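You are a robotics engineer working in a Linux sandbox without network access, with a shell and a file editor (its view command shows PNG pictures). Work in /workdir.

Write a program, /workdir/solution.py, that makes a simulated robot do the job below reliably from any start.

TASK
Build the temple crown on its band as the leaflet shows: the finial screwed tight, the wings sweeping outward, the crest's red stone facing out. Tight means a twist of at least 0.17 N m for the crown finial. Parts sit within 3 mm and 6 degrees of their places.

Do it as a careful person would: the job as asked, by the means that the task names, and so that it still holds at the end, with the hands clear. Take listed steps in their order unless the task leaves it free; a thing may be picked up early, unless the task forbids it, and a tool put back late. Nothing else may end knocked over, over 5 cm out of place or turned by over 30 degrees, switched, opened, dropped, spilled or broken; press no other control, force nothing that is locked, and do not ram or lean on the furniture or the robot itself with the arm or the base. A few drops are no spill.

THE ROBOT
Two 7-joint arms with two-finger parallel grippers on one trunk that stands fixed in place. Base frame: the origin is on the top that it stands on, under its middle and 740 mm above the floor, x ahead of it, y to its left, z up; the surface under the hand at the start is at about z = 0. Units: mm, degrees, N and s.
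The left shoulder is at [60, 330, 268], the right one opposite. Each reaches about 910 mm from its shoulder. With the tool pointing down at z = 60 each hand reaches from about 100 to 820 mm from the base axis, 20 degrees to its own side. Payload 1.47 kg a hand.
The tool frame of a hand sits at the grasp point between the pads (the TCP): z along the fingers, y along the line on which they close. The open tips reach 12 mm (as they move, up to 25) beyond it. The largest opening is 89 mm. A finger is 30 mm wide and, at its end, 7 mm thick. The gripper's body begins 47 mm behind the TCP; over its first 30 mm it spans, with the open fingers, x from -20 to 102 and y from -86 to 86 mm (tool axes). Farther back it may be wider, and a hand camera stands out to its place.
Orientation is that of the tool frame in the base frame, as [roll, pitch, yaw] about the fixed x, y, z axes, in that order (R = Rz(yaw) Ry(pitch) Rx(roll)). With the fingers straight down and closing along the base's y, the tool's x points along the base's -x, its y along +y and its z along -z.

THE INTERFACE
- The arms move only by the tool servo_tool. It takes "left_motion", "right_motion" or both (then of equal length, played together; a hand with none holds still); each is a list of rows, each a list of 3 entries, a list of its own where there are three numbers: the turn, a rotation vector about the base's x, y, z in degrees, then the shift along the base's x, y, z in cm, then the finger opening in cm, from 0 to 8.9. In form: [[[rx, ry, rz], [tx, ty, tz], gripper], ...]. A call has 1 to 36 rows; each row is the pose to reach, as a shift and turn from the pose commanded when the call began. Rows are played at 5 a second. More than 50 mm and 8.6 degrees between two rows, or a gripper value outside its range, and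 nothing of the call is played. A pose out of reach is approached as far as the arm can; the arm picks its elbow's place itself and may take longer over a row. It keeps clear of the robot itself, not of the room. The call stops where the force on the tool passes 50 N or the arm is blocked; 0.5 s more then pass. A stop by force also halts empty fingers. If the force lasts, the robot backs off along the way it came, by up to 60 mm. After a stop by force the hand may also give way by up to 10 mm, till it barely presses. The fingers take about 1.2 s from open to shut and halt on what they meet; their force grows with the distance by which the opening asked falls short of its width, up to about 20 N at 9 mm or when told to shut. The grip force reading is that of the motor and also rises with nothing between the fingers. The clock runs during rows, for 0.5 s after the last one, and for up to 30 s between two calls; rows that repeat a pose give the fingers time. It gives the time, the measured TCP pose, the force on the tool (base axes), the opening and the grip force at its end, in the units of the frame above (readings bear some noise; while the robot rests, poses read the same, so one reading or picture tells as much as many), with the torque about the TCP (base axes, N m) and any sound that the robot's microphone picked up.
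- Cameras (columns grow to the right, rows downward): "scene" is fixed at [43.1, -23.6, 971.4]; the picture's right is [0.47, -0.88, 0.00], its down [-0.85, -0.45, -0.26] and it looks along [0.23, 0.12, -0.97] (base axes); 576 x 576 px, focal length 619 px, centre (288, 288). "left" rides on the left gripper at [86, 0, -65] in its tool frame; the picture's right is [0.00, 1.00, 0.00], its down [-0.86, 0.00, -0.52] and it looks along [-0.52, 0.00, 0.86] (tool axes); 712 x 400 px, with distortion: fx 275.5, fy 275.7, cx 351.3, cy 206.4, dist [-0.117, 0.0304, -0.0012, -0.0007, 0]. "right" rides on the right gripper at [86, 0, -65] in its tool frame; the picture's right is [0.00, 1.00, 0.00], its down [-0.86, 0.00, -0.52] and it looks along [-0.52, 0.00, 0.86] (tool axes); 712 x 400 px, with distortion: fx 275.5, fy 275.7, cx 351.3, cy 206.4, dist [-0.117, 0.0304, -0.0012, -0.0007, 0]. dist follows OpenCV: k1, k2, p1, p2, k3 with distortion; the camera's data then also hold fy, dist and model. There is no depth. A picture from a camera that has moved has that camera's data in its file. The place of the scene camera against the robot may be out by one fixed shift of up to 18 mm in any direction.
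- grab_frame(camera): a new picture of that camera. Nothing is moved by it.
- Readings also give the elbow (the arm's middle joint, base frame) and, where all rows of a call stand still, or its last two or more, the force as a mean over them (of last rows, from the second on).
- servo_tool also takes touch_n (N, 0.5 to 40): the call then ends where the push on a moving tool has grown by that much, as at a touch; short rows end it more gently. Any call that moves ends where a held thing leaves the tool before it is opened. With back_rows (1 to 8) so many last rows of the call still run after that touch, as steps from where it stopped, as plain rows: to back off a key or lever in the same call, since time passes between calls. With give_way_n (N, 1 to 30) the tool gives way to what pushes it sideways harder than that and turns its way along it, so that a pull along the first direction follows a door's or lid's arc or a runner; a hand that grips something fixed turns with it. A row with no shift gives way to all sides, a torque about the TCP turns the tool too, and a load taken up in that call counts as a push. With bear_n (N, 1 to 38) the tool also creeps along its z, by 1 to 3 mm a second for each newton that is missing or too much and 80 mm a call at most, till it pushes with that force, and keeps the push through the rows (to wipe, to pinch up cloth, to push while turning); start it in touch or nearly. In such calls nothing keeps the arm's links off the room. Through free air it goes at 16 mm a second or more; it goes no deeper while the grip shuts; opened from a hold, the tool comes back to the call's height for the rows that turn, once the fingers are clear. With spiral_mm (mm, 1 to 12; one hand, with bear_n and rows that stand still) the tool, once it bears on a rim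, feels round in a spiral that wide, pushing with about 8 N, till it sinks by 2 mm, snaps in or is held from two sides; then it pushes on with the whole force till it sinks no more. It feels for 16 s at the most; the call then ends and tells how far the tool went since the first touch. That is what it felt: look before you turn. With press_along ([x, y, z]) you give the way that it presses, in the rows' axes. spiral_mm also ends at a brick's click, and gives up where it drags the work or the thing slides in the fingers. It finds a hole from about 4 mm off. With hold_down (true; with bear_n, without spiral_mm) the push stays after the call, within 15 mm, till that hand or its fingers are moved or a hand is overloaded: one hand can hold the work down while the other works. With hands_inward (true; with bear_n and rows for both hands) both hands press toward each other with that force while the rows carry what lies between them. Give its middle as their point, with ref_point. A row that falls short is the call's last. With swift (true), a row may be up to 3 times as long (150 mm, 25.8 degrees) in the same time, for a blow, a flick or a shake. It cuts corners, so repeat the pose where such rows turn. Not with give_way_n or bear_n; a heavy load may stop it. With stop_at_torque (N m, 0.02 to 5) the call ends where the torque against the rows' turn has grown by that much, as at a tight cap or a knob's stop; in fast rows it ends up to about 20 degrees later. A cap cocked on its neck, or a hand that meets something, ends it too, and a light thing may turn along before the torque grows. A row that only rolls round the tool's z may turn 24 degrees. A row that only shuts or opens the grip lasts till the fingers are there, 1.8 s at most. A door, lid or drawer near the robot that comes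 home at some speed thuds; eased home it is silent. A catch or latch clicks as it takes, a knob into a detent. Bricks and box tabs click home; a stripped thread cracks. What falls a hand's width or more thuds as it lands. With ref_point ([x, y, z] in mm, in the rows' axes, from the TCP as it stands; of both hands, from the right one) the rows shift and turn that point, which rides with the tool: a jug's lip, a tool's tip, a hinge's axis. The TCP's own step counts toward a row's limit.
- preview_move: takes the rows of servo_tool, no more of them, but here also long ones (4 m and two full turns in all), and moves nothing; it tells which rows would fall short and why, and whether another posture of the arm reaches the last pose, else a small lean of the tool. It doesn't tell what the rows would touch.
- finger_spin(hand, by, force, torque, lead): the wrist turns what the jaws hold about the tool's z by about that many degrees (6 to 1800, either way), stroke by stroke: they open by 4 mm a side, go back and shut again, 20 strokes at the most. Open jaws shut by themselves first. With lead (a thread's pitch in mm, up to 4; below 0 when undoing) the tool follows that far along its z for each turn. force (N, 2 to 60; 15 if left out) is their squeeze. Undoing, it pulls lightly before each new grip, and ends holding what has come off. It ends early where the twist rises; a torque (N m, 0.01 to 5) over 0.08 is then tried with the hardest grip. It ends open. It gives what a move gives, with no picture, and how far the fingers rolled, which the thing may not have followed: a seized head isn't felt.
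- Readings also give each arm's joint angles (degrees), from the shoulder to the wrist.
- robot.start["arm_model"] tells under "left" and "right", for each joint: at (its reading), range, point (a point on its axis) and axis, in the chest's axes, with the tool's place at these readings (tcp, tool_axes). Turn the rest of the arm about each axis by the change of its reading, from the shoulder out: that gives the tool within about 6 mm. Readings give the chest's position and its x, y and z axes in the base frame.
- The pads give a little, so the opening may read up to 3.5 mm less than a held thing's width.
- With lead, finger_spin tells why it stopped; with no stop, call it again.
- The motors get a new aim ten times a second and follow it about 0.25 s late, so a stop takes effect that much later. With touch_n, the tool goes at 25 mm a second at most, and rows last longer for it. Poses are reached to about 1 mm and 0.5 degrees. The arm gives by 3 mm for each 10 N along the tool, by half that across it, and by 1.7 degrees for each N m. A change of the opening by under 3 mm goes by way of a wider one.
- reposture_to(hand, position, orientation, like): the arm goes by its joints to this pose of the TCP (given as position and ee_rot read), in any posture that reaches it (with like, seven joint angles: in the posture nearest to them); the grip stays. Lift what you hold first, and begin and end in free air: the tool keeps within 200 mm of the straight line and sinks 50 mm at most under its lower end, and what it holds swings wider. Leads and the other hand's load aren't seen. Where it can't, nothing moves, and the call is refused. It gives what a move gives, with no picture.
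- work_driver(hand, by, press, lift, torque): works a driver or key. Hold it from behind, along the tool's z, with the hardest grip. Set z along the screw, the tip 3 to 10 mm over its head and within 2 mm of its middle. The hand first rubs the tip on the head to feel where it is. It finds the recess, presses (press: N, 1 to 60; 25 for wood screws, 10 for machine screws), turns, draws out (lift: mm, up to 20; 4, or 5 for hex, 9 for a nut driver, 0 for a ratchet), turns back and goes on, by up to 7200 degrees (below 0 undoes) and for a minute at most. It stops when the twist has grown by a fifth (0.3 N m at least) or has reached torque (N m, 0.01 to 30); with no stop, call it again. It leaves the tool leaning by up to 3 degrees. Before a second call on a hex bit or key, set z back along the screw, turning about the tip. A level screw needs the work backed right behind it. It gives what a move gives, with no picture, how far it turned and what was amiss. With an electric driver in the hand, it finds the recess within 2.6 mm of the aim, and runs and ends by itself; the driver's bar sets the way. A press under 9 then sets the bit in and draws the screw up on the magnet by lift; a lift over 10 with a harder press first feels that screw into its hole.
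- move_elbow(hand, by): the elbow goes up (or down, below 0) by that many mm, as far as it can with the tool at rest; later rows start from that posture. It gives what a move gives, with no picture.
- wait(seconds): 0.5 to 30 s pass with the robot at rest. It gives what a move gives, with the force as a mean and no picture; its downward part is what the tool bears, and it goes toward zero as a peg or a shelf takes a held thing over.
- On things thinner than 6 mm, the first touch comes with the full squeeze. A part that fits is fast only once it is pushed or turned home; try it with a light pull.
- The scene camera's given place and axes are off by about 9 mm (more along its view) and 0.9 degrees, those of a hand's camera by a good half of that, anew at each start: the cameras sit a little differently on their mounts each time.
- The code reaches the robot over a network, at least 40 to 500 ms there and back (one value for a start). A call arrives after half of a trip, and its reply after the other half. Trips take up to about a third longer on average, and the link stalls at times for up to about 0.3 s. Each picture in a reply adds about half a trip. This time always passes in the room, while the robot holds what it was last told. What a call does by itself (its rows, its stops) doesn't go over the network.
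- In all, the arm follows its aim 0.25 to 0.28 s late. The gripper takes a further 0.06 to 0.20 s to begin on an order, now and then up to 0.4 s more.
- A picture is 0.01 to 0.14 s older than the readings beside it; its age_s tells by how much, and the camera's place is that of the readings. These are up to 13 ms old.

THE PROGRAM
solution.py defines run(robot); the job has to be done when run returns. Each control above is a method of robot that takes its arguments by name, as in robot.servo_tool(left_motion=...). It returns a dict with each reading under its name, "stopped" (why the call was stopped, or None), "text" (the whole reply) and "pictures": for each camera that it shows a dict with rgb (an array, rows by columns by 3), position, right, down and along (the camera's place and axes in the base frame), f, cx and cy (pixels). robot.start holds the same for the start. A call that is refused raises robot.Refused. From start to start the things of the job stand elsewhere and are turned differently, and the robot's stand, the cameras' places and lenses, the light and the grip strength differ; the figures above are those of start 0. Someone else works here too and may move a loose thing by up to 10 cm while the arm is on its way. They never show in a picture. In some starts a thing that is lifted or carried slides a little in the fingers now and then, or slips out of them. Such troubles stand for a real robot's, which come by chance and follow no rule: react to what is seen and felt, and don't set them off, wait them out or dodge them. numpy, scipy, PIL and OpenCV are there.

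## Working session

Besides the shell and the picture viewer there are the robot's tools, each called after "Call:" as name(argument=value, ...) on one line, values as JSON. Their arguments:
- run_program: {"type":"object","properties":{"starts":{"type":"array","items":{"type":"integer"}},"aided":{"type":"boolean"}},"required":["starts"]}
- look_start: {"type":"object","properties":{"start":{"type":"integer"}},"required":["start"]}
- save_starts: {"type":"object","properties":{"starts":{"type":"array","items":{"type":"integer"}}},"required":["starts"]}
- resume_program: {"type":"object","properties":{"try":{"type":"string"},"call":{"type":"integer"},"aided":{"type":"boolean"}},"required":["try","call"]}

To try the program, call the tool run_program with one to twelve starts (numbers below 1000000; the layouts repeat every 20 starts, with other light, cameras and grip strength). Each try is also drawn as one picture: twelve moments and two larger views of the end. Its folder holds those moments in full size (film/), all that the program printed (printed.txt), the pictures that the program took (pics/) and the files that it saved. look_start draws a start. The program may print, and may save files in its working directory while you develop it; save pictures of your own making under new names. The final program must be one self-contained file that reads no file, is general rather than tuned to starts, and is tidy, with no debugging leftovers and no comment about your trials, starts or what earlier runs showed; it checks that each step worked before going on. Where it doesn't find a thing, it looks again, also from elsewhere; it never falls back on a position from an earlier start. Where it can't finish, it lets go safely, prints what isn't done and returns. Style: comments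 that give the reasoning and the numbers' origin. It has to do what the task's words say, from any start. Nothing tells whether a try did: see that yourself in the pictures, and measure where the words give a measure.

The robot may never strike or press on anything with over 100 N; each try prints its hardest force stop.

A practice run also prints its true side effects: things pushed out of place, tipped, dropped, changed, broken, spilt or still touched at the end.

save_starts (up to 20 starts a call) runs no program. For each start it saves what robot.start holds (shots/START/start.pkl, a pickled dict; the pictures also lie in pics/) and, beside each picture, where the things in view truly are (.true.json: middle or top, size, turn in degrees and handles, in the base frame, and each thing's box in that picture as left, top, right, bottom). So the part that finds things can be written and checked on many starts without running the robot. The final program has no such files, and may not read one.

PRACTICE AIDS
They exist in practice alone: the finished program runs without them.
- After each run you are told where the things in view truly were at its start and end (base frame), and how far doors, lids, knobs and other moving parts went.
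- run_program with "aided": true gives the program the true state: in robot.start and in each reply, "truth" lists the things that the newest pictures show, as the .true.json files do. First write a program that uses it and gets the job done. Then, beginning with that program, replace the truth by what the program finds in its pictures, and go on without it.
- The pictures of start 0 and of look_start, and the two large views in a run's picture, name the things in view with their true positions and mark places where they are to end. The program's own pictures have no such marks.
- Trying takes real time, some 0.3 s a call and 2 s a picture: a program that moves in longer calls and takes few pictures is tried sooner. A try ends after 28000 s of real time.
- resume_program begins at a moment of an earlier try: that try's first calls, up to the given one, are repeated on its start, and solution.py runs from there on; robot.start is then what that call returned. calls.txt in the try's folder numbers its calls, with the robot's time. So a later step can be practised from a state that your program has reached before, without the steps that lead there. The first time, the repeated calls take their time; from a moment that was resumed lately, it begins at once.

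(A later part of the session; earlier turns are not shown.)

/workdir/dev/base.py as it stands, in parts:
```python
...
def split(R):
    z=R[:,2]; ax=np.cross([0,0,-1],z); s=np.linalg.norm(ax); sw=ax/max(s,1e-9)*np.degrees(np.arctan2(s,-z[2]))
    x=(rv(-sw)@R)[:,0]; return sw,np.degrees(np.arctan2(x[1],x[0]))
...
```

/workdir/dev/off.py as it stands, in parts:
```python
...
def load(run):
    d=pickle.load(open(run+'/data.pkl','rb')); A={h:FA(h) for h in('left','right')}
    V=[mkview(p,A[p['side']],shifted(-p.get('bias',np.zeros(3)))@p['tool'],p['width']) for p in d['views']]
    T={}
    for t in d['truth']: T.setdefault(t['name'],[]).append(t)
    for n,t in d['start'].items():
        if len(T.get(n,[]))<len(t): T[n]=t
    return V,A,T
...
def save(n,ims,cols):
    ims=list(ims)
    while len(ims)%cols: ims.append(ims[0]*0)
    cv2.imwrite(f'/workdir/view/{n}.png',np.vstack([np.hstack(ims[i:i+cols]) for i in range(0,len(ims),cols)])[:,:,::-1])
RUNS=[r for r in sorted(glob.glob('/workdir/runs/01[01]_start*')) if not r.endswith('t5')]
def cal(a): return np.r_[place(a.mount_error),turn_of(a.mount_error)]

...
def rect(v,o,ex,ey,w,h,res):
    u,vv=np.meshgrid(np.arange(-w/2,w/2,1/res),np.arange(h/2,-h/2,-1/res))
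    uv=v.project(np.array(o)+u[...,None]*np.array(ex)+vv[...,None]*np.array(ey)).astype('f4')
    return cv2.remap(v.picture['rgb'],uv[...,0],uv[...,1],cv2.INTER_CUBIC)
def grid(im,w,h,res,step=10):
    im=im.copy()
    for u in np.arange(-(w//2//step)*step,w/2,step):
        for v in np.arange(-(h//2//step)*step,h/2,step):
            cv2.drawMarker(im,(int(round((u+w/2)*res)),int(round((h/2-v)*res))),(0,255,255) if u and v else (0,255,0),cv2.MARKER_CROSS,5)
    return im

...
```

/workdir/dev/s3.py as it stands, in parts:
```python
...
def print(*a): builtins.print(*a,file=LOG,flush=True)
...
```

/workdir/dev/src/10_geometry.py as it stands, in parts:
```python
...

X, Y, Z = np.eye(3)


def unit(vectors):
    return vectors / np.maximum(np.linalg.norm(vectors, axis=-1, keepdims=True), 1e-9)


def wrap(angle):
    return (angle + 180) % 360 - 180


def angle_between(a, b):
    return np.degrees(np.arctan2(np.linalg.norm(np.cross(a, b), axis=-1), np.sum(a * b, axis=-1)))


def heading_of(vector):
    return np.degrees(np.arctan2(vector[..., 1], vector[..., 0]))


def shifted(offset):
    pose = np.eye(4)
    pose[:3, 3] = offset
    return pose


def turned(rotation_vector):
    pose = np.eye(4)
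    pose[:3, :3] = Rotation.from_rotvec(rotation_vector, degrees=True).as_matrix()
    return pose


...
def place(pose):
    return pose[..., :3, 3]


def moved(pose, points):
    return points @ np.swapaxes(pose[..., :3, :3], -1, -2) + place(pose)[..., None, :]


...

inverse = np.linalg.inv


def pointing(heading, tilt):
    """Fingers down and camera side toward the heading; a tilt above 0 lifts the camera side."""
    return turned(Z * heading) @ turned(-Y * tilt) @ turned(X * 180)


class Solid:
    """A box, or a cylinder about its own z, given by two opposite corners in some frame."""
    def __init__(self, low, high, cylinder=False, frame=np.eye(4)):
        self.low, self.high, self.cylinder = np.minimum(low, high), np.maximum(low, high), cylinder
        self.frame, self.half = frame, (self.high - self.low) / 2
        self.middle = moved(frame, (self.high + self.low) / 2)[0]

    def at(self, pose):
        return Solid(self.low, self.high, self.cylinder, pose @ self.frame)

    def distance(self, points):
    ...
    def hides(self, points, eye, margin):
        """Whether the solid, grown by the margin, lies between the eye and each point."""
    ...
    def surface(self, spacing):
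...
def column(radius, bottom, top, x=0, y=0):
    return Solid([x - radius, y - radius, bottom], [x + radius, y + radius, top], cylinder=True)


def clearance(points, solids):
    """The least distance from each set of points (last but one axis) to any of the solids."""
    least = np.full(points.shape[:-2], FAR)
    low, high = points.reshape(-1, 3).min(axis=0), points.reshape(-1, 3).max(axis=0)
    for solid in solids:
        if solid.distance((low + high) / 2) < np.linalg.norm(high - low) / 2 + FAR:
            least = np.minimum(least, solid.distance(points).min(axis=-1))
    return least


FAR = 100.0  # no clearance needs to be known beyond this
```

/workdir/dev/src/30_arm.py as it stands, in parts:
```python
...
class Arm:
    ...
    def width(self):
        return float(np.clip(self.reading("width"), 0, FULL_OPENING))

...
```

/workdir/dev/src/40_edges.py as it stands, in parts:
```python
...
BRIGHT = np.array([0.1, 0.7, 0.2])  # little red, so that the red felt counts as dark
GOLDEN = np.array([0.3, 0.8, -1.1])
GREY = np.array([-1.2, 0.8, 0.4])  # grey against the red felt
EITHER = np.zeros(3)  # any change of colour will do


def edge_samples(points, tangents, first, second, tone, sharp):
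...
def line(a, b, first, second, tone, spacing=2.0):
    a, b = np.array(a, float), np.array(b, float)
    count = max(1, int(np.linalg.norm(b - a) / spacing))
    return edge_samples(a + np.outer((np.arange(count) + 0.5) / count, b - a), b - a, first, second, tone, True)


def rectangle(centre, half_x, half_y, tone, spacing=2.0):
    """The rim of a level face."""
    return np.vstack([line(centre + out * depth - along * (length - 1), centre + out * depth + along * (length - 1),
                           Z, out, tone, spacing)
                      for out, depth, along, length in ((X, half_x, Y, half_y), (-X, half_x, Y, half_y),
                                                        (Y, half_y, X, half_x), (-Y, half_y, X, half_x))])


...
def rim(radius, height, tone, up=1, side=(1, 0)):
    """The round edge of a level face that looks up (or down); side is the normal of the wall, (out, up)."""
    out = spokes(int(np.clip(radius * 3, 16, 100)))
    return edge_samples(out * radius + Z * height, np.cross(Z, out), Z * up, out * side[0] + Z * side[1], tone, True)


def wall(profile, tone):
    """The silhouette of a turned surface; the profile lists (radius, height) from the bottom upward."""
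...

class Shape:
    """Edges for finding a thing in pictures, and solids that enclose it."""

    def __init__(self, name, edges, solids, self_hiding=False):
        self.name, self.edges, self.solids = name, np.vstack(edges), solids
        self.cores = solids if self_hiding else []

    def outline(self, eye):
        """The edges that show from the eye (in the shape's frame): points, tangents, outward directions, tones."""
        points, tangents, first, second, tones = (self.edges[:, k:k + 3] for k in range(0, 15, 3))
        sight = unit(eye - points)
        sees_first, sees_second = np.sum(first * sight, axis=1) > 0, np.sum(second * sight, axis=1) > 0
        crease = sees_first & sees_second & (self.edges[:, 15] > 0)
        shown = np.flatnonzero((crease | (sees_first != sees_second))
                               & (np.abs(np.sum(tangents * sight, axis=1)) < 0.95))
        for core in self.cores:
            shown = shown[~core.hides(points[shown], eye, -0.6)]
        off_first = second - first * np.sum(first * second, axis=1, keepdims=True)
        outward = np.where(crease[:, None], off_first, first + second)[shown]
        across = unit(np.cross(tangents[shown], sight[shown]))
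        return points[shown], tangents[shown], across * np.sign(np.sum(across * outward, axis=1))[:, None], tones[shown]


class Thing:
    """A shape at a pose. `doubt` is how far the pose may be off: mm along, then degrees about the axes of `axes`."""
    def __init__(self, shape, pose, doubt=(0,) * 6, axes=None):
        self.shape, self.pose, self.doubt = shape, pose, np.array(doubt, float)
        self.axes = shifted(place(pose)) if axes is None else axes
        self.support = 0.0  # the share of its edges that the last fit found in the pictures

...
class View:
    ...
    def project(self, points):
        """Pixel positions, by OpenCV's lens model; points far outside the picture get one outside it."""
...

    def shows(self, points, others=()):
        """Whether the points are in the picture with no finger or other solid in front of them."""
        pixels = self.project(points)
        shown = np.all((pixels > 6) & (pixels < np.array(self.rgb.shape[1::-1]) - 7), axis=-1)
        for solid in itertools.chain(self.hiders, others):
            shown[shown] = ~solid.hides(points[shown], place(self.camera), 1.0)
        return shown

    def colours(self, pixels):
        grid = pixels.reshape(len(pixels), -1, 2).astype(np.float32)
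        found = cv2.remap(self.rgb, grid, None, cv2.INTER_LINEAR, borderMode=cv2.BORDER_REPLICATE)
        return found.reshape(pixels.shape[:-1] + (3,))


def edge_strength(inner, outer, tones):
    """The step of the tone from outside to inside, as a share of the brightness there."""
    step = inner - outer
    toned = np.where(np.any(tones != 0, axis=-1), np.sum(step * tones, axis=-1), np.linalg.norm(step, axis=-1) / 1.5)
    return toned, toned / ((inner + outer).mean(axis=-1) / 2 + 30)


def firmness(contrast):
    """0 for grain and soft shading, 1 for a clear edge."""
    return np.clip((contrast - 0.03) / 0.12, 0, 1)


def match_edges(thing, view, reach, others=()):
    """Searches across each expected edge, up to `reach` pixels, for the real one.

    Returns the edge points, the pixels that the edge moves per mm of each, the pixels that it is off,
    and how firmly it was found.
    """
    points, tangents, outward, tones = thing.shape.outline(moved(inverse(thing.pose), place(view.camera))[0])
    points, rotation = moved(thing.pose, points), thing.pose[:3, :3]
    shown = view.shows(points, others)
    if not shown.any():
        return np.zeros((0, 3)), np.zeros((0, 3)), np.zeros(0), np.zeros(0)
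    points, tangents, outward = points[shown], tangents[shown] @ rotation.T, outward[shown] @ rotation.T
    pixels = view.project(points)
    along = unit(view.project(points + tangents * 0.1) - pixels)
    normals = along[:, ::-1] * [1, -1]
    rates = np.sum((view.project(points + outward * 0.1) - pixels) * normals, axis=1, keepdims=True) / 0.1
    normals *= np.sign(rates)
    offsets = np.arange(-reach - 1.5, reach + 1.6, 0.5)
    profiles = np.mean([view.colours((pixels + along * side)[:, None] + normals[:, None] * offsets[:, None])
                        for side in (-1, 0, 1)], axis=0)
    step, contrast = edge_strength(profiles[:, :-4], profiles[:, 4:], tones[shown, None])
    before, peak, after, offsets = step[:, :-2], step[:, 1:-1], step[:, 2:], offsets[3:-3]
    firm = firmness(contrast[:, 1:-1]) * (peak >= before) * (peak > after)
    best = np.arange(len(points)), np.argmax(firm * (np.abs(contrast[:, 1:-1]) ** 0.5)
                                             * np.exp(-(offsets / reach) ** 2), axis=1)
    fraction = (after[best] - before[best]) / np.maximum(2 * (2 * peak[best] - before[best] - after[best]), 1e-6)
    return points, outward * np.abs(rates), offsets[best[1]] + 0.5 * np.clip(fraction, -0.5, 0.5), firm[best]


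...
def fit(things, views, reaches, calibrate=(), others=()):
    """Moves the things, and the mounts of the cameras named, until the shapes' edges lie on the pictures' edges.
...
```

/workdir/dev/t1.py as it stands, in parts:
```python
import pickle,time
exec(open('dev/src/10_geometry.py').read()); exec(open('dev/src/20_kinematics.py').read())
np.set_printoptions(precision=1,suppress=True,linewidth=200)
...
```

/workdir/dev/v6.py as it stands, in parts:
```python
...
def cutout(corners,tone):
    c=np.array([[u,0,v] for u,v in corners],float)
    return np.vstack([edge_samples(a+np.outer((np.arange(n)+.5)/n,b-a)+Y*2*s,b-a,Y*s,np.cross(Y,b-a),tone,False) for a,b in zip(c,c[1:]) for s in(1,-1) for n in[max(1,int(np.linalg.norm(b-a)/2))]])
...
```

View /workdir/view/a.png

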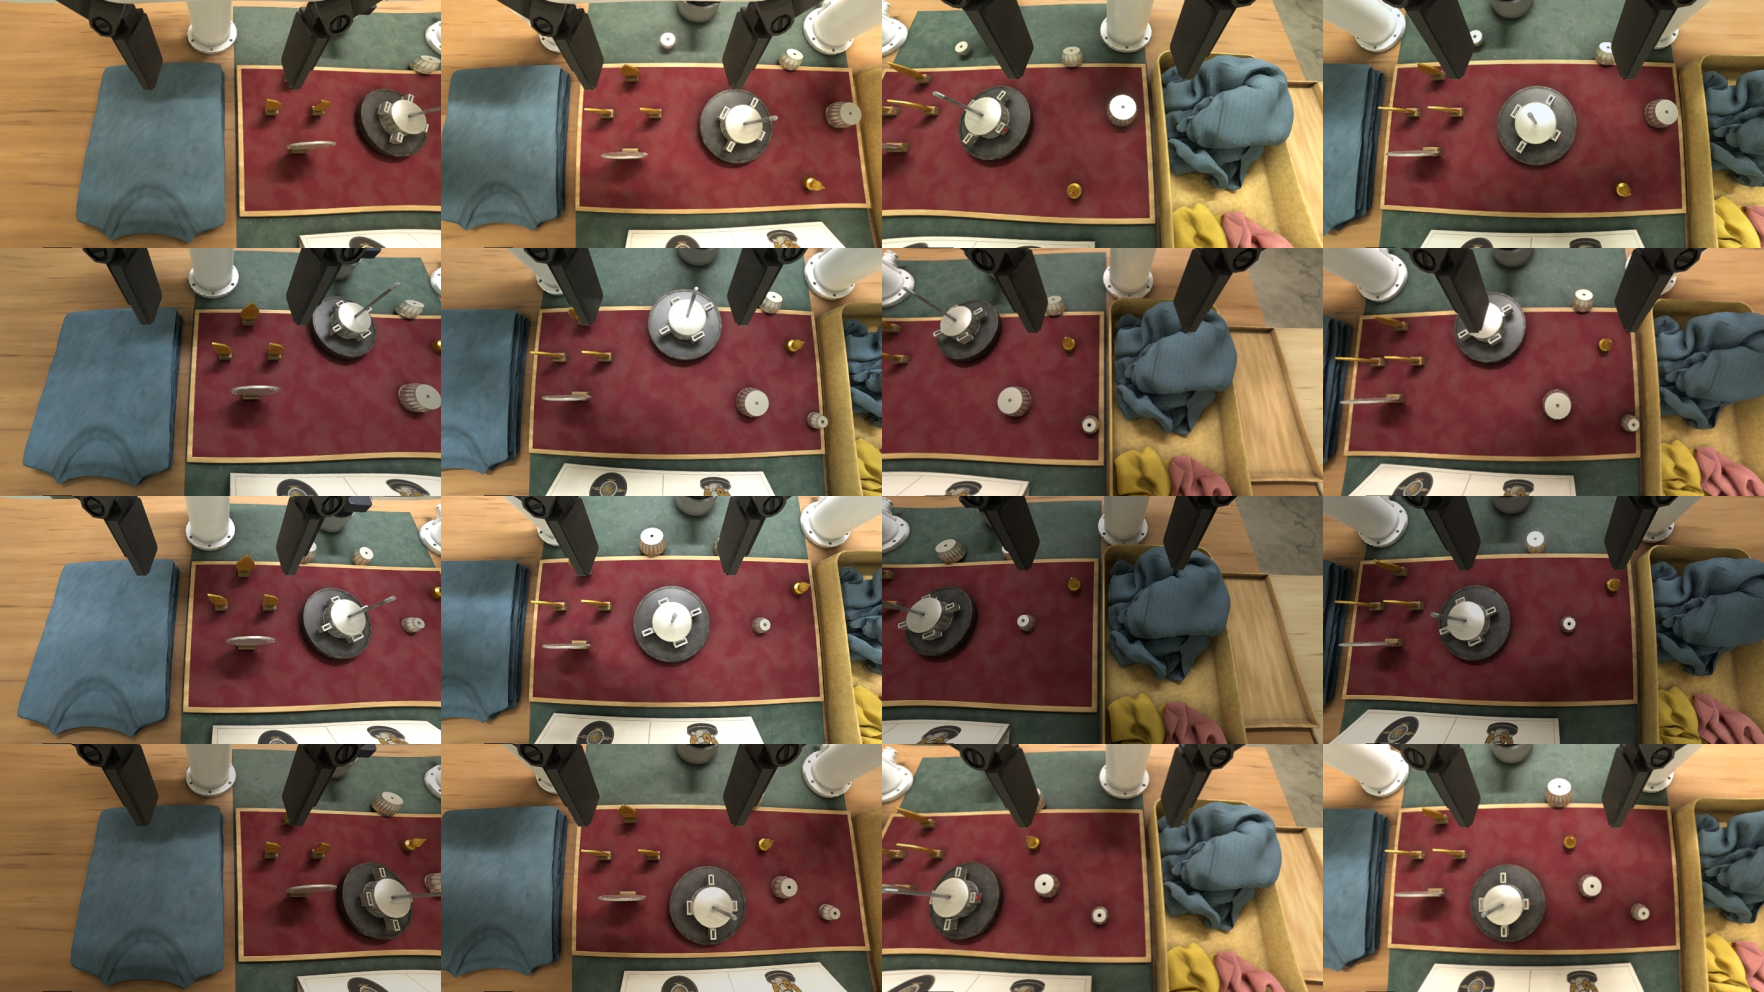

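```bash
cd /workdir; python3 - <<'E'
import re
p='dev/src/10_geometry.py'; s=open(p).read()
s=s.replace('''X, Y, Z = np.eye(3)
''','''X, Y, Z = np.eye(3)
FAR = 100.0  # no clearance needs to be known beyond this
inverse = np.linalg.inv
''').replace('''inverse = np.linalg.inv


def pointing''','def pointing').replace('''

FAR = 100.0  # no clearance needs to be known beyond this

''','\n',1) if False else s
s=s.replace('X, Y, Z = np.eye(3)\n','X, Y, Z = np.eye(3)\ninverse = np.linalg.inv\n').replace('inverse = np.linalg.inv\n\n\ndef pointing','def pointing')
s=s[:s.index('def clearance')]+'''def clearance(points, solids, margins=0, far=60.0):
    """The least distance, up to `far`, from each set of points (last but one axis) to any of the solids."""
    least = np.full(points.shape[:-2], far)
    low, high = points.min(axis=-2), points.max(axis=-2)
    for solid in solids:
        near = solid.distance((low + high) / 2) - np.linalg.norm(high - low, axis=-1) / 2 < least + np.max(margins)
        if near.any():
            least[near] = np.minimum(least[near], (solid.distance(points[near]) - margins).min(axis=-1))
    return least

'''
s=s.replace('''        self.middle = moved(frame, (self.high + self.low) / 2)[0]
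''','''        self.middle, self.size = moved(frame, (self.high + self.low) / 2)[0], np.linalg.norm(self.half)
''')
open(p,'w').write(s)

p='dev/src/40_edges.py'; s=open(p).read()
s=s.replace('''class Shape:''','''def cutout(corners, tone):
    """The silhouette of a plate in the x-z plane; its corners (x, z) run anticlockwise from the tab."""
    corners = np.array([[x, 0, z] for x, z in corners], float)
    edges = np.vstack([line(a + face * PLATE / 2, b + face * PLATE / 2, face, np.cross(Y, b - a), tone)
                       for a, b in zip(corners, corners[1:]) for face in (Y, -Y)])
    edges[:, 15] = 0
    return edges


class Shape:''')
s=s.replace('''        self.cores = solids if self_hiding else []
''','''        self.cores = solids if self_hiding else []
        self.points = np.vstack([solid.surface(7) for solid in solids] or [np.zeros(3)])
        self.middle = (self.points.min(axis=0) + self.points.max(axis=0)) / 2
''')
a=s.index('    def shows('); b=s.index('    def colours')
s=s[:a]+'''    def frames(self, points):
        pixels = self.project(points)
        return np.all((pixels > 6) & (pixels < np.array(self.rgb.shape[1::-1]) - 7), axis=-1)

    def shows(self, points, others=()):
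        """Whether the points are in the picture with no finger or other solid in front of them."""
        shown, eye, solids = self.frames(points), place(self.camera), [*self.hiders, *others]
        if shown.any():
            # Only a solid whose bounding ball reaches into the cone of sight needs the exact test.
            sight = points[shown].mean(axis=0) - eye
            balls = np.array([solid.middle for solid in solids]) - eye
            spans = np.array([solid.size + 1 for solid in solids]) / np.linalg.norm(balls, axis=1)
            gaps = angle_between(balls, sight) - np.degrees(np.arcsin(np.minimum(spans, 1)))
            for k in np.flatnonzero(gaps < angle_between(points[shown] - eye, sight).max()):
                shown[shown] = ~solids[k].hides(points[shown], eye, 1.0)
        return shown

    def expects(self, shape, pose, others):
        """The shape's edges that should show: points, their pixels per mm outward, normals in the picture, tones."""
        points, tangents, outward, tones = shape.outline(moved(inverse(pose), place(self.camera))[0])
        shown = self.shows(moved(pose, points), others)
        points, tangents, outward = moved(pose, points[shown]), tangents[shown], outward[shown] @ pose[:3, :3].T
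        pixels = self.project(points)
        normals = unit(self.project(points + tangents @ pose[:3, :3].T * 0.1) - pixels)[:, ::-1] * [1, -1]
        rates = np.sum((self.project(points + outward * 0.1) - pixels) * normals, axis=1, keepdims=True) / 0.1
        return points, outward * np.abs(rates), normals * np.sign(rates), tones[shown]

'''+s[b:]
a=s.index('    points, tangents, outward, tones = thing.shape.outline'); b=s.index('    offsets = np.arange(-reach')
s=s[:a]+'''    points, rates, normals, tones = view.expects(thing.shape, thing.pose, others)
    if not len(points):
        return points, rates, np.zeros(0), np.zeros(0)
    pixels, along = view.project(points), normals[:, ::-1] * [1, -1]
'''+s[b:]
s=s.replace('tones[shown, None])','tones[:, None])').replace('return points, outward * np.abs(rates), offsets[best[1]]','return points, rates, offsets[best[1]]')
s=s.replace('''EITHER = np.zeros(3)  # any change of colour will do
''','''EITHER = np.zeros(3)  # any change of colour will do
PLATE = 4  # the thickness of fan, wings and crest
''')
open(p,'w').write(s)
E
cat > dev/src/50_shapes.py <<'E'
# --------------------------------------------------------------------------- the crown's parts
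# All sizes were measured from calibrated hand camera pictures. A part's frame is at its foot, z up.

BOARD_TOP, BOARD_HALF = 12, np.array([160, 320])
BOARD = Shape("board", [rectangle(Z * BOARD_TOP, 149.9, 309.9, -BRIGHT, 10),
                        rectangle(Z * 11.2, 159.8, 319.7, BRIGHT, 10)], [])

# The band's frame is 12 mm under its bed, level with the table; the crest's socket is toward -y.
BED_TOP, ROD_TOP, SOCKET_TOP, SOCKET_FLOOR = 33, 158, 60, 47
SOCKETS = [(0, 40, 12.4), (47.5, 0, 9.4), (-47.5, 0, 9.4), (0, -40, 9.4)]  # x, y, half the length
ROUND_BAND = Shape("band", [rim(35.1, 64.9, BRIGHT), rim(75.1, 32.8, GREY), wall([(2.6, 75), (2.6, 140)], EITHER)],
                   [column(75, BOARD_TOP, BED_TOP), column(35.5, BED_TOP, 65), column(3, 65, ROD_TOP)], True)
BAND = Shape("band",
             [ROUND_BAND.edges]
             + [rectangle(np.array([x, y, SOCKET_TOP - 0.3]), half, 5.25, BRIGHT) for x, y, half in SOCKETS]
             + [rectangle(np.array([x, y, SOCKET_TOP + 0.2]), half - 2.9, 2.35, -BRIGHT) for x, y, half in SOCKETS],
             ROUND_BAND.solids
             + [Solid([x - half, y - 5.25, 44], [x + half, y + 5.25, SOCKET_TOP]) for x, y, half in SOCKETS], True)


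def tier(name, profile):
    (base, _), (bulge, _), (_, shoulder), (top, height) = profile
    return Shape(name, [rim(top, height, BRIGHT, side=(1, 0.4)), rim(3.2, height, -BRIGHT),
                        rim(base, 0, BRIGHT, up=-1)[::2], rim(3.2, 0, -BRIGHT, up=-1), wall(profile, EITHER)],
                 [column(bulge, 0, shoulder), column(profile[2][0], shoulder, height)])


def plate(name, corners, tab, tone, solids):
    """A flat ornament on a 14 mm tab; `tab` is half its width."""
    outline = [(-tab, 0), (tab, 0), (tab, 14), *corners, (-tab, 14), (-tab, 0)]
    return Shape(name, [cutout(outline, tone)], solids + [slab(-tab, tab, 0, 14)])


def slab(left, right, bottom, top):
    return Solid([left, -PLATE / 2, bottom], [right, PLATE / 2, top])


LARGE = tier("large tier", [(28.2, 0), (29.2, 12), (26.3, 24.4), (24, 31)])
MEDIUM = tier("medium tier", [(22, 0), (23, 12.4), (20.4, 20.8), (18, 27)])
SMALL = tier("small tier", [(15.8, 0), (16.6, 10.4), (13.9, 17.6), (11.6, 23)])
FINIAL = Shape("finial", [wall([(0, 0), (12.2, 0), (12.2, 13), (7.1, 16.8), (10, 25), (7, 30), (3.2, 36), (0.6, 42)],
                               GOLDEN)], [column(12.2, 0, 13), column(7.1, 13, 29), column(2, 29, 40)], True)
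FAN = plate("fan", [(40.8 * np.sin(a), 53.1 - 40.8 * np.cos(a)) for a in np.radians(np.linspace(17, 343, 45))], 9,
            EITHER, [column(40.8, -PLATE / 2, PLATE / 2).at(shifted(Z * 53.1) @ turned(X * 90))])
# A wing sweeps toward its +x.
WING = plate("wing", [(10, 14), (16, 23.2), (20.8, 42), (23, 64.5), (3, 56), (-9, 42), (-12, 27), (-8.8, 14)], 6,
             GOLDEN, [slab(-12, 17, 14, 28), slab(-11, 22, 28, 48), slab(-3, 23, 48, 57), slab(8, 23, 57, 64)])
# The crest's stone is on its -y face.
CREST_SIDE, STONE_HEIGHT = [(9.8, 14), (16.8, 24), (19.2, 35.6), (14.4, 49.3)], 37
CREST = plate("crest", CREST_SIDE + [(0, 68.6)] + [(-x, z) for x, z in CREST_SIDE[::-1]], 6, GOLDEN,
              [slab(-19, 19, 14, 50), slab(-12, 12, 50, 59), slab(-5, 5, 59, 68)])

E
cat > dev/src/60_search.py <<'E'

# --------------------------------------------------------------------------- finding things

def grid(half_x, half_y, step):
    """Level offsets around the origin, as an array of rows, columns and coordinates."""
    x, y = np.meshgrid(np.arange(-half_x, half_x + 1e-3, step), np.arange(-half_y, half_y + 1e-3, step), indexing="ij")
    return np.stack([x, y, np.zeros_like(x)], axis=-1)


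def busy_spots(views, area, count):
    """Places in the area (a grid) where something stands out from the plain felt and mat.

    Edges run all ways round a thing but only one way along the board's frame, so the measure is the smaller
    eigenvalue of the structure tensor. The median over the views drops fingers and tall things in the way.
    """
    measures = []
    for view in views:
        colours = np.log(view.colours(view.project(area)) + 30)
        dx, dy = np.gradient(colours, axis=(0, 1))
        damping = np.sum(dx * dx + dy * dy, axis=-1) + 0.15 ** 2  # strong edges all count alike
        xx, xy, yy = (cv2.GaussianBlur(np.sum(a * b, axis=-1) / damping, (0, 0), 5)
                      for a, b in ((dx, dx), (dx, dy), (dy, dy)))
        measures.append(np.ma.array(xx + yy - np.hypot(xx - yy, 2 * xy), mask=~view.frames(area)))
    measure, spots = np.ma.median(np.ma.stack(measures), axis=0).filled(0), []
    while len(spots) < count and measure.max() > 0.04:
        spots.append(area[np.unravel_index(np.argmax(measure), measure.shape)])
        measure[np.linalg.norm(area - spots[-1], axis=-1) < 30] = 0
    return spots


def likeness(shape, poses, views, others):
    """For poses that differ by a small shift: how much of the shape's outline the pictures show there."""
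    middle, found, expected = poses[len(poses) // 2], 0, 0
    for view in views:
        points, _, normals, tones = view.expects(shape, middle, others)
        some = slice(None, None, len(points) // 50 + 1)
        if len(points):
            pixels = view.project(points[some] + (place(poses) - place(middle))[:, None])
            inner, outer = view.colours(pixels - 1.5 * normals[some]), view.colours(pixels + 1.5 * normals[some])
            found += firmness(edge_strength(inner, outer, tones[some])[1] / 2).sum(axis=1)
            expected += len(points[some])
    return found / max(expected, 30) + np.zeros(len(poses))


def best_views(views, point, others, count):
    """The views that show the point from nearest by."""
    showing = [view for view in views if view.shows(point[None], others)[0]]
    return sorted(showing, key=lambda view: np.linalg.norm(place(view.camera) - point))[:count]


def search(shape, guesses, views, doubt, others=(), tries=3):
    """Fits the shape from the likeliest of the guesses (arrays of shifted poses) and returns the best fit."""
    starts = []
    for poses in guesses:
        scores = likeness(shape, poses, views, others)
        starts.append((scores.max(), poses[np.argmax(scores)]))
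    things = []
    for _, pose in sorted(starts, key=lambda start: -start[0])[:tries]:
        things.append(Thing(shape, pose, doubt))
        fit(things[-1:], views, (4, 3, 2, 1.5), others=others)
    return max(things, key=lambda thing: thing.support)


def spread(pose, offsets):
    poses = np.tile(pose, (offsets.size // 3, 1, 1))
    poses[:, :3, 3] += offsets.reshape(-1, 3)
    return poses

E
sed -i 's/self.axes = shifted(place(pose)) if axes is None else axes/self.axes = shifted(moved(pose, shape.middle)[0]) if axes is None else axes/' dev/src/40_edges.py
sed -i 's/^def grid(im/def gridim(im/' dev/off.py
cat > dev/v8.py <<'E'
exec(open('/workdir/dev/off.py').read())
C={}
for run in RUNS:
    V,A,T=load(run); t0=time.time()
    over=[v for v in V if v.picture['tag']=='over']
    boards=[search(BOARD,[spread(shifted([x,y,0]),grid(20,20,4)) for x in (280,320,360) for y in range(-240,241,40)],[v],(5,5,5,0,0,2),tries=1) for v in over[1::2]]
    board=max(boards,key=lambda t:t.support)
    area=grid(230,340,2.5)+place(board.pose)+[-30,0,60]
    spots=busy_spots(over,area,6)
    bands=[search(ROUND_BAND,[spread(shifted(s*[1,1,0]),grid(36,36,3)) for s in spots],[v],(5,5,10,0,0,0),tries=1) for v in over]
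    band=max(bands,key=lambda t:t.support); t1=time.time()
    tb=np.array(T['bedded crown band'][0]['centre'])*[1,1,0]; tB=np.array(T['red work board'][0]['centre'])*[1,1,0]
    print(run[-12:],'board',place(board.pose)-tB,[round(float(b.support),2) for b in boards],'band',place(band.pose)-tb,[(round(float(b.support),2),int(np.linalg.norm(place(b.pose)-tb))) for b in bands],'%.1f'%(t1-t0))
    band=Thing(ROUND_BAND,shifted(place(band.pose)*[1,1,0]),(15,15,0,0,0,0)); board=Thing(BOARD,shifted(place(board.pose)*[1,1,0]),(15,15,0,0,0,1))
    fit([band,board],V,(24,16,12,8,5,3,2),list(A.values()))
    orbit=best_views(V,place(band.pose)+Z*170,[],6)
    sc=np.array([likeness(BAND,(band.pose@turned(Z*y))[None],orbit,[])[0] for y in range(0,180,3)]); y=np.argmax(sc)*3
    c=[Thing(BAND,band.pose@turned(Z*(y+f)),(2,2,0,0,0,3)) for f in(0,180)]
    for t in c: fit([t],orbit,(3,2,1.5))
    band=max(c,key=lambda t:t.support)
    fit([band,board],V,(2,1.5,1.5),list(A.values()))
    print('     ',place(band.pose)-tb,'yaw err %.1f'%wrap(heading_of(band.pose[:3,0])-T['bedded crown band'][0]['yaw']),'flip',[round(float(t.support),3) for t in c],'sup %.2f %.2f'%(band.support,board.support),'%.1f'%(time.time()-t1),flush=True)
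    C[run]=({h:a.mount_error for h,a in A.items()},band.pose,board.pose)
pickle.dump(C,open('dev/cal.pkl','wb'))
E
python3 dev/v8.py
```

```text
s/010_start0 board [ 5.34 -7.59  1.75] [0.5, 0.52] band [ 1.42 -1.71  7.91] [(0.26, 36), (0.25, 7), (0.73, 6), (0.81, 8)] 0.6
      [ 0.06 -0.08 -0.  ] yaw err -0.1 flip [0.851, 0.806] sup 0.85 0.88 3.0
/010_start15 board [-2.62 -1.19  0.37] [0.8, 0.66] band [ 9.06 14.79  0.4 ] [(0.21, 13), (0.25, 9), (0.34, 17), (0.19, 7)] 0.6
      [ 2.75  4.47 -0.  ] yaw err 4.2 flip [0.196, 0.211] sup 0.21 0.84 2.9
/010_start17 board [0.41 4.77 1.5 ] [0.86, 0.88] band [4.89 3.22 2.48] [(0.79, 5), (0.85, 6), (0.31, 23), (0.81, 4)] 0.6
      [ 0.01 -0.02  0.  ] yaw err -0.4 flip [0.822, 0.786] sup 0.82 0.86 2.7
s/010_start2 board [-1.06  4.65 -1.81] [0.85, 0.87] band [-4.35  1.82  1.09] [(0.76, 4), (0.68, 6), (0.3, 22), (0.63, 4)] 0.6
      [-0.01  0.   -0.  ] yaw err 0.3 flip [0.74, 0.769] sup 0.77 0.86 2.6
s/011_start1 board [-6.03  6.83 -0.36] [0.59, 0.52] band [-3.59  3.22 -5.82] [(0.36, 14), (0.16, 32), (0.67, 7), (0.2, 13)] 0.5
      [-0.04  0.04 -0.  ] yaw err -0.3 flip [0.812, 0.833] sup 0.83 0.85 2.4
/011_start10 board [-0.84 -2.25 -2.81] [0.95, 0.55] band [-6.48 -4.98  1.55] [(0.22, 8), (0.15, 35), (0.18, 8), (0.18, 5)] 0.6
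      [-0.03  0.12 -0.  ] yaw err 0.4 flip [0.802, 0.845] sup 0.85 0.91 2.4
/011_start11 board [2.34 6.13 3.19] [0.52, 0.82] band [-0.8   7.37  1.52] [(0.06, 10), (0.16, 75), (0.67, 7), (0.21, 17)] 0.6
      [-0.08  0.06 -0.  ] yaw err -0.2 flip [0.73, 0.758] sup 0.76 0.88 2.5
/011_start12 board [ 9.64  0.82 -0.96] [0.59, 0.83] band [9.45 3.01 1.04] [(0.39, 23), (0.08, 38), (0.65, 10), (0.68, 9)] 0.5
      [-0.04 -0.13  0.  ] yaw err 0.2 flip [0.788, 0.755] sup 0.79 0.90 2.2
/011_start14 board [  9.67 -16.85  -0.93] [0.52, 0.5] band [-0.33 -5.54 -1.99] [(0.26, 5), (0.34, 5), (0.12, 36), (0.14, 41)] 0.5
      [-0.03  0.09  0.  ] yaw err -0.1 flip [0.84, 0.803] sup 0.84 0.90 2.3
/011_start18 board [ 5.46 -2.62  4.31] [0.87, 0.53] band [ 3.56 -1.64  7.27] [(0.3, 23), (0.39, 8), (0.81, 6), (0.97, 8)] 0.5
      [-0.07  0.19  0.  ] yaw err 0.3 flip [0.799, 0.844] sup 0.84 0.89 2.4
/011_start19 board [ 3.43 -7.69  3.85] [0.93, 0.52] band [ 0.14  4.02 11.62] [(0.41, 5), (0.16, 159), (0.24, 11), (0.85, 12)] 0.6
      [-0.01 -0.03 -0.  ] yaw err 0.1 flip [0.853, 0.801] sup 0.85 0.90 2.8
s/011_start6 board [-5.21 -2.75 -1.6 ] [0.57, 0.93] band [-5.73 -2.32 -1.15] [(0.71, 8), (0.68, 7), (0.75, 6), (0.89, 6)] 0.5
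      [-0.01 -0.04 -0.  ] yaw err 0.3 flip [0.822, 0.87] sup 0.87 0.92 2.6
s/011_start8 board [-1.15  8.01  1.99] [0.56, 0.31] band [313.17 100.94  -0.71] [(0.0, 374), (0.12, 329), (0.08, 332), (0.1, 338)] 0.7
      [325.5 105.3   0. ] yaw err -34.1 flip [0.058, 0.0] sup 0.06 0.79 1.8
```

```bash
cd /workdir; python3 - <<'E'
p='dev/v8.py'; s=open(p).read()
s=s.replace("for s in spots],[v],(5,5,10,0,0,0),tries=1)","for s in (grid(180,300,60)+place(board.pose)).reshape(-1,3)],[v],(5,5,10,0,0,0),tries=2)").replace('grid(36,36,3)','grid(30,30,3)')
open(p,'w').write(s)
E
python3 dev/v8.py
```

```text
s/010_start0 board [ 5.34 -7.59  1.75] [0.5, 0.52] band [ 0.34 -0.26 -6.16] [(0.72, 4), (0.86, 6), (0.79, 6), (0.82, 8)] 2.2
      [ 0.06 -0.08 -0.  ] yaw err -0.1 flip [0.851, 0.806] sup 0.85 0.88 2.9
/010_start15 board [-2.62 -1.19  0.37] [0.8, 0.66] band [0.46 1.03 4.71] [(0.2, 13), (0.53, 3), (0.65, 4), (0.17, 6)] 2.1
      [0.02 0.16 0.  ] yaw err -0.3 flip [0.698, 0.721] sup 0.72 0.84 3.1
/010_start17 board [0.41 4.77 1.5 ] [0.86, 0.88] band [4.86 3.2  2.45] [(0.79, 5), (0.85, 6), (0.24, 22), (0.82, 4)] 2.1
      [ 0.01 -0.02  0.  ] yaw err -0.4 flip [0.822, 0.786] sup 0.82 0.86 2.8
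s/010_start2 board [-1.06  4.65 -1.81] [0.85, 0.87] band [-4.38  1.86  1.04] [(0.76, 4), (0.68, 6), (0.64, 5), (0.63, 4)] 2.4
      [-0.01  0.   -0.  ] yaw err 0.3 flip [0.74, 0.769] sup 0.77 0.86 2.7
s/011_start1 board [-6.03  6.83 -0.36] [0.59, 0.52] band [-2.89  0.72 -5.98] [(0.75, 6), (0.81, 7), (0.71, 8), (0.83, 6)] 2.1
      [-0.04  0.04 -0.  ] yaw err -0.3 flip [0.812, 0.833] sup 0.83 0.85 3.0
/011_start10 board [-0.84 -2.25 -2.81] [0.95, 0.55] band [-1.1 -2.2 -2.8] [(0.8, 3), (0.94, 3), (0.79, 6), (0.91, 6)] 2.8
      [-0.03  0.12 -0.  ] yaw err 0.4 flip [0.802, 0.845] sup 0.85 0.91 3.5
/011_start11 board [2.34 6.13 3.19] [0.52, 0.82] band [-0.97  7.11  1.34] [(0.25, 17), (0.6, 8), (0.67, 7), (0.25, 14)] 2.5
      [-0.08  0.06 -0.  ] yaw err -0.2 flip [0.73, 0.758] sup 0.76 0.88 2.7
/011_start12 board [ 9.64  0.82 -0.96] [0.59, 0.83] band [-2.36  6.21 -7.25] [(0.78, 9), (0.62, 11), (0.65, 10), (0.69, 9)] 2.1
      [-0.04 -0.13  0.  ] yaw err 0.2 flip [0.787, 0.755] sup 0.79 0.90 2.8
/011_start14 board [  9.67 -16.85  -0.93] [0.52, 0.5] band [ 4.59  0.38 18.3 ] [(0.36, 4), (0.81, 14), (0.84, 18), (0.95, 18)] 2.4
      [-0.03  0.09  0.  ] yaw err -0.1 flip [0.84, 0.803] sup 0.84 0.90 2.6
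/011_start18 board [ 5.46 -2.62  4.31] [0.87, 0.53] band [ 3.55 -1.63  7.29] [(0.77, 6), (0.85, 7), (0.81, 6), (0.97, 8)] 2.1
      [-0.07  0.19  0.  ] yaw err 0.3 flip [0.799, 0.844] sup 0.84 0.89 2.9
/011_start19 board [ 3.43 -7.69  3.85] [0.93, 0.52] band [ 3.31 -7.62  3.82] [(0.81, 8), (0.93, 9), (0.75, 10), (0.85, 12)] 2.7
      [-0.01 -0.03 -0.  ] yaw err 0.1 flip [0.853, 0.801] sup 0.85 0.90 3.6
s/011_start6 board [-5.21 -2.75 -1.6 ] [0.57, 0.93] band [-5.73 -2.39 -1.26] [(0.71, 8), (0.87, 9), (0.75, 6), (0.89, 6)] 2.4
      [-0.01 -0.04 -0.  ] yaw err 0.3 flip [0.822, 0.87] sup 0.87 0.92 2.8
s/011_start8 board [-1.15  8.01  1.99] [0.56, 0.31] band [-10.06  -0.3   -8.71] [(0.69, 11), (0.61, 9), (0.72, 13), (0.59, 10)] 2.8
      [ 0.03  0.08 -0.  ] yaw err 0.0 flip [0.76, 0.701] sup 0.76 0.90 3.4
```

```bash
cd /workdir; cat > dev/v9.py <<'E'
exec(open('/workdir/dev/off.py').read())
C=pickle.load(open('dev/cal.pkl','rb'))
ims=[];im2=[]
for run in RUNS[:12]:
    V,A,T=load(run); M,bp,Bp=C[run]
    for h in A: A[h].mount_error=M[h]
    for s in(-1,1):
        c=moved(bp,np.array([0,45.3*s,52.]))[0]; n=bp[:3,1]*s
        v=max(V,key=lambda v:unit(place(v.camera)-c)@n)
        ims.append(gridim(rect(v,c,np.cross(Z,n),Z,30,24,6),30,24,6,5))
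    area=grid(220,330,2.5)+place(Bp)+[-35,0,25]
    t0=time.time()
    vs=[v for v in V if v.picture['tag']=='over']
    sp=busy_spots(vs,area,30)
    im=cv2.remap(vs[1].picture['rgb'],*vs[1].project(area).astype('f4').transpose(2,0,1),cv2.INTER_LINEAR); im=cv2.resize(im,None,fx=1.6,fy=1.6)
    for k,s in enumerate(sp):
        p=((s-area[0,0])[1::-1]/2.5*1.6).astype(int); cv2.putText(im,str(k),tuple(p+[-4,4]),0,.4,(0,255,0),1)
    im2.append(im)
    print(run[-8:],'%.1f'%(time.time()-t0),len(sp),[(int(np.argmin(d)),int(min(d))) for n in T if n.split()[-1] in('tier','finial','wing','fan','crest') for t in T[n] for d in[np.linalg.norm((np.array(sp)-t['centre'])[:,:2],axis=1)]])
save('a',ims,8); save('b',im2,4)
E
python3 dev/v9.py
```

```text
0_start0 0.1 30 [(3, 21), (11, 12), (5, 9), (24, 30), (13, 13), (8, 15), (10, 8), (0, 7)]
_start15 0.2 30 [(18, 16), (8, 2), (0, 5), (27, 25), (16, 13), (22, 15), (10, 16), (2, 5)]
_start17 0.2 30 [(28, 14), (8, 7), (0, 1), (22, 27), (15, 18), (11, 15), (12, 20), (1, 7)]
0_start2 0.2 30 [(20, 10), (13, 5), (0, 3), (22, 23), (19, 15), (10, 15), (9, 15), (2, 5)]
1_start1 0.2 30 [(14, 11), (18, 16), (1, 2), (23, 27), (22, 19), (19, 17), (20, 15), (2, 8)]
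_start10 0.2 30 [(17, 32), (3, 2), (0, 4), (20, 26), (10, 18), (7, 15), (15, 16), (1, 7)]
_start11 0.2 30 [(16, 10), (11, 10), (2, 2), (22, 27), (18, 17), (15, 15), (19, 17), (1, 4)]
_start12 0.2 30 [(19, 5), (6, 8), (1, 2), (23, 24), (14, 12), (9, 15), (12, 13), (2, 5)]
_start14 0.2 30 [(18, 14), (6, 5), (26, 10), (21, 23), (8, 16), (24, 15), (10, 15), (20, 25)]
_start18 0.1 30 [(19, 9), (10, 16), (26, 6), (22, 26), (8, 16), (6, 15), (7, 10), (18, 3)]
_start19 0.1 30 [(14, 6), (5, 3), (2, 8), (19, 25), (20, 15), (6, 17), (8, 15), (1, 5)]
1_start6 0.1 30 [(28, 29), (24, 1), (1, 1), (17, 26), (12, 15), (8, 7), (6, 15), (2, 7)]
```

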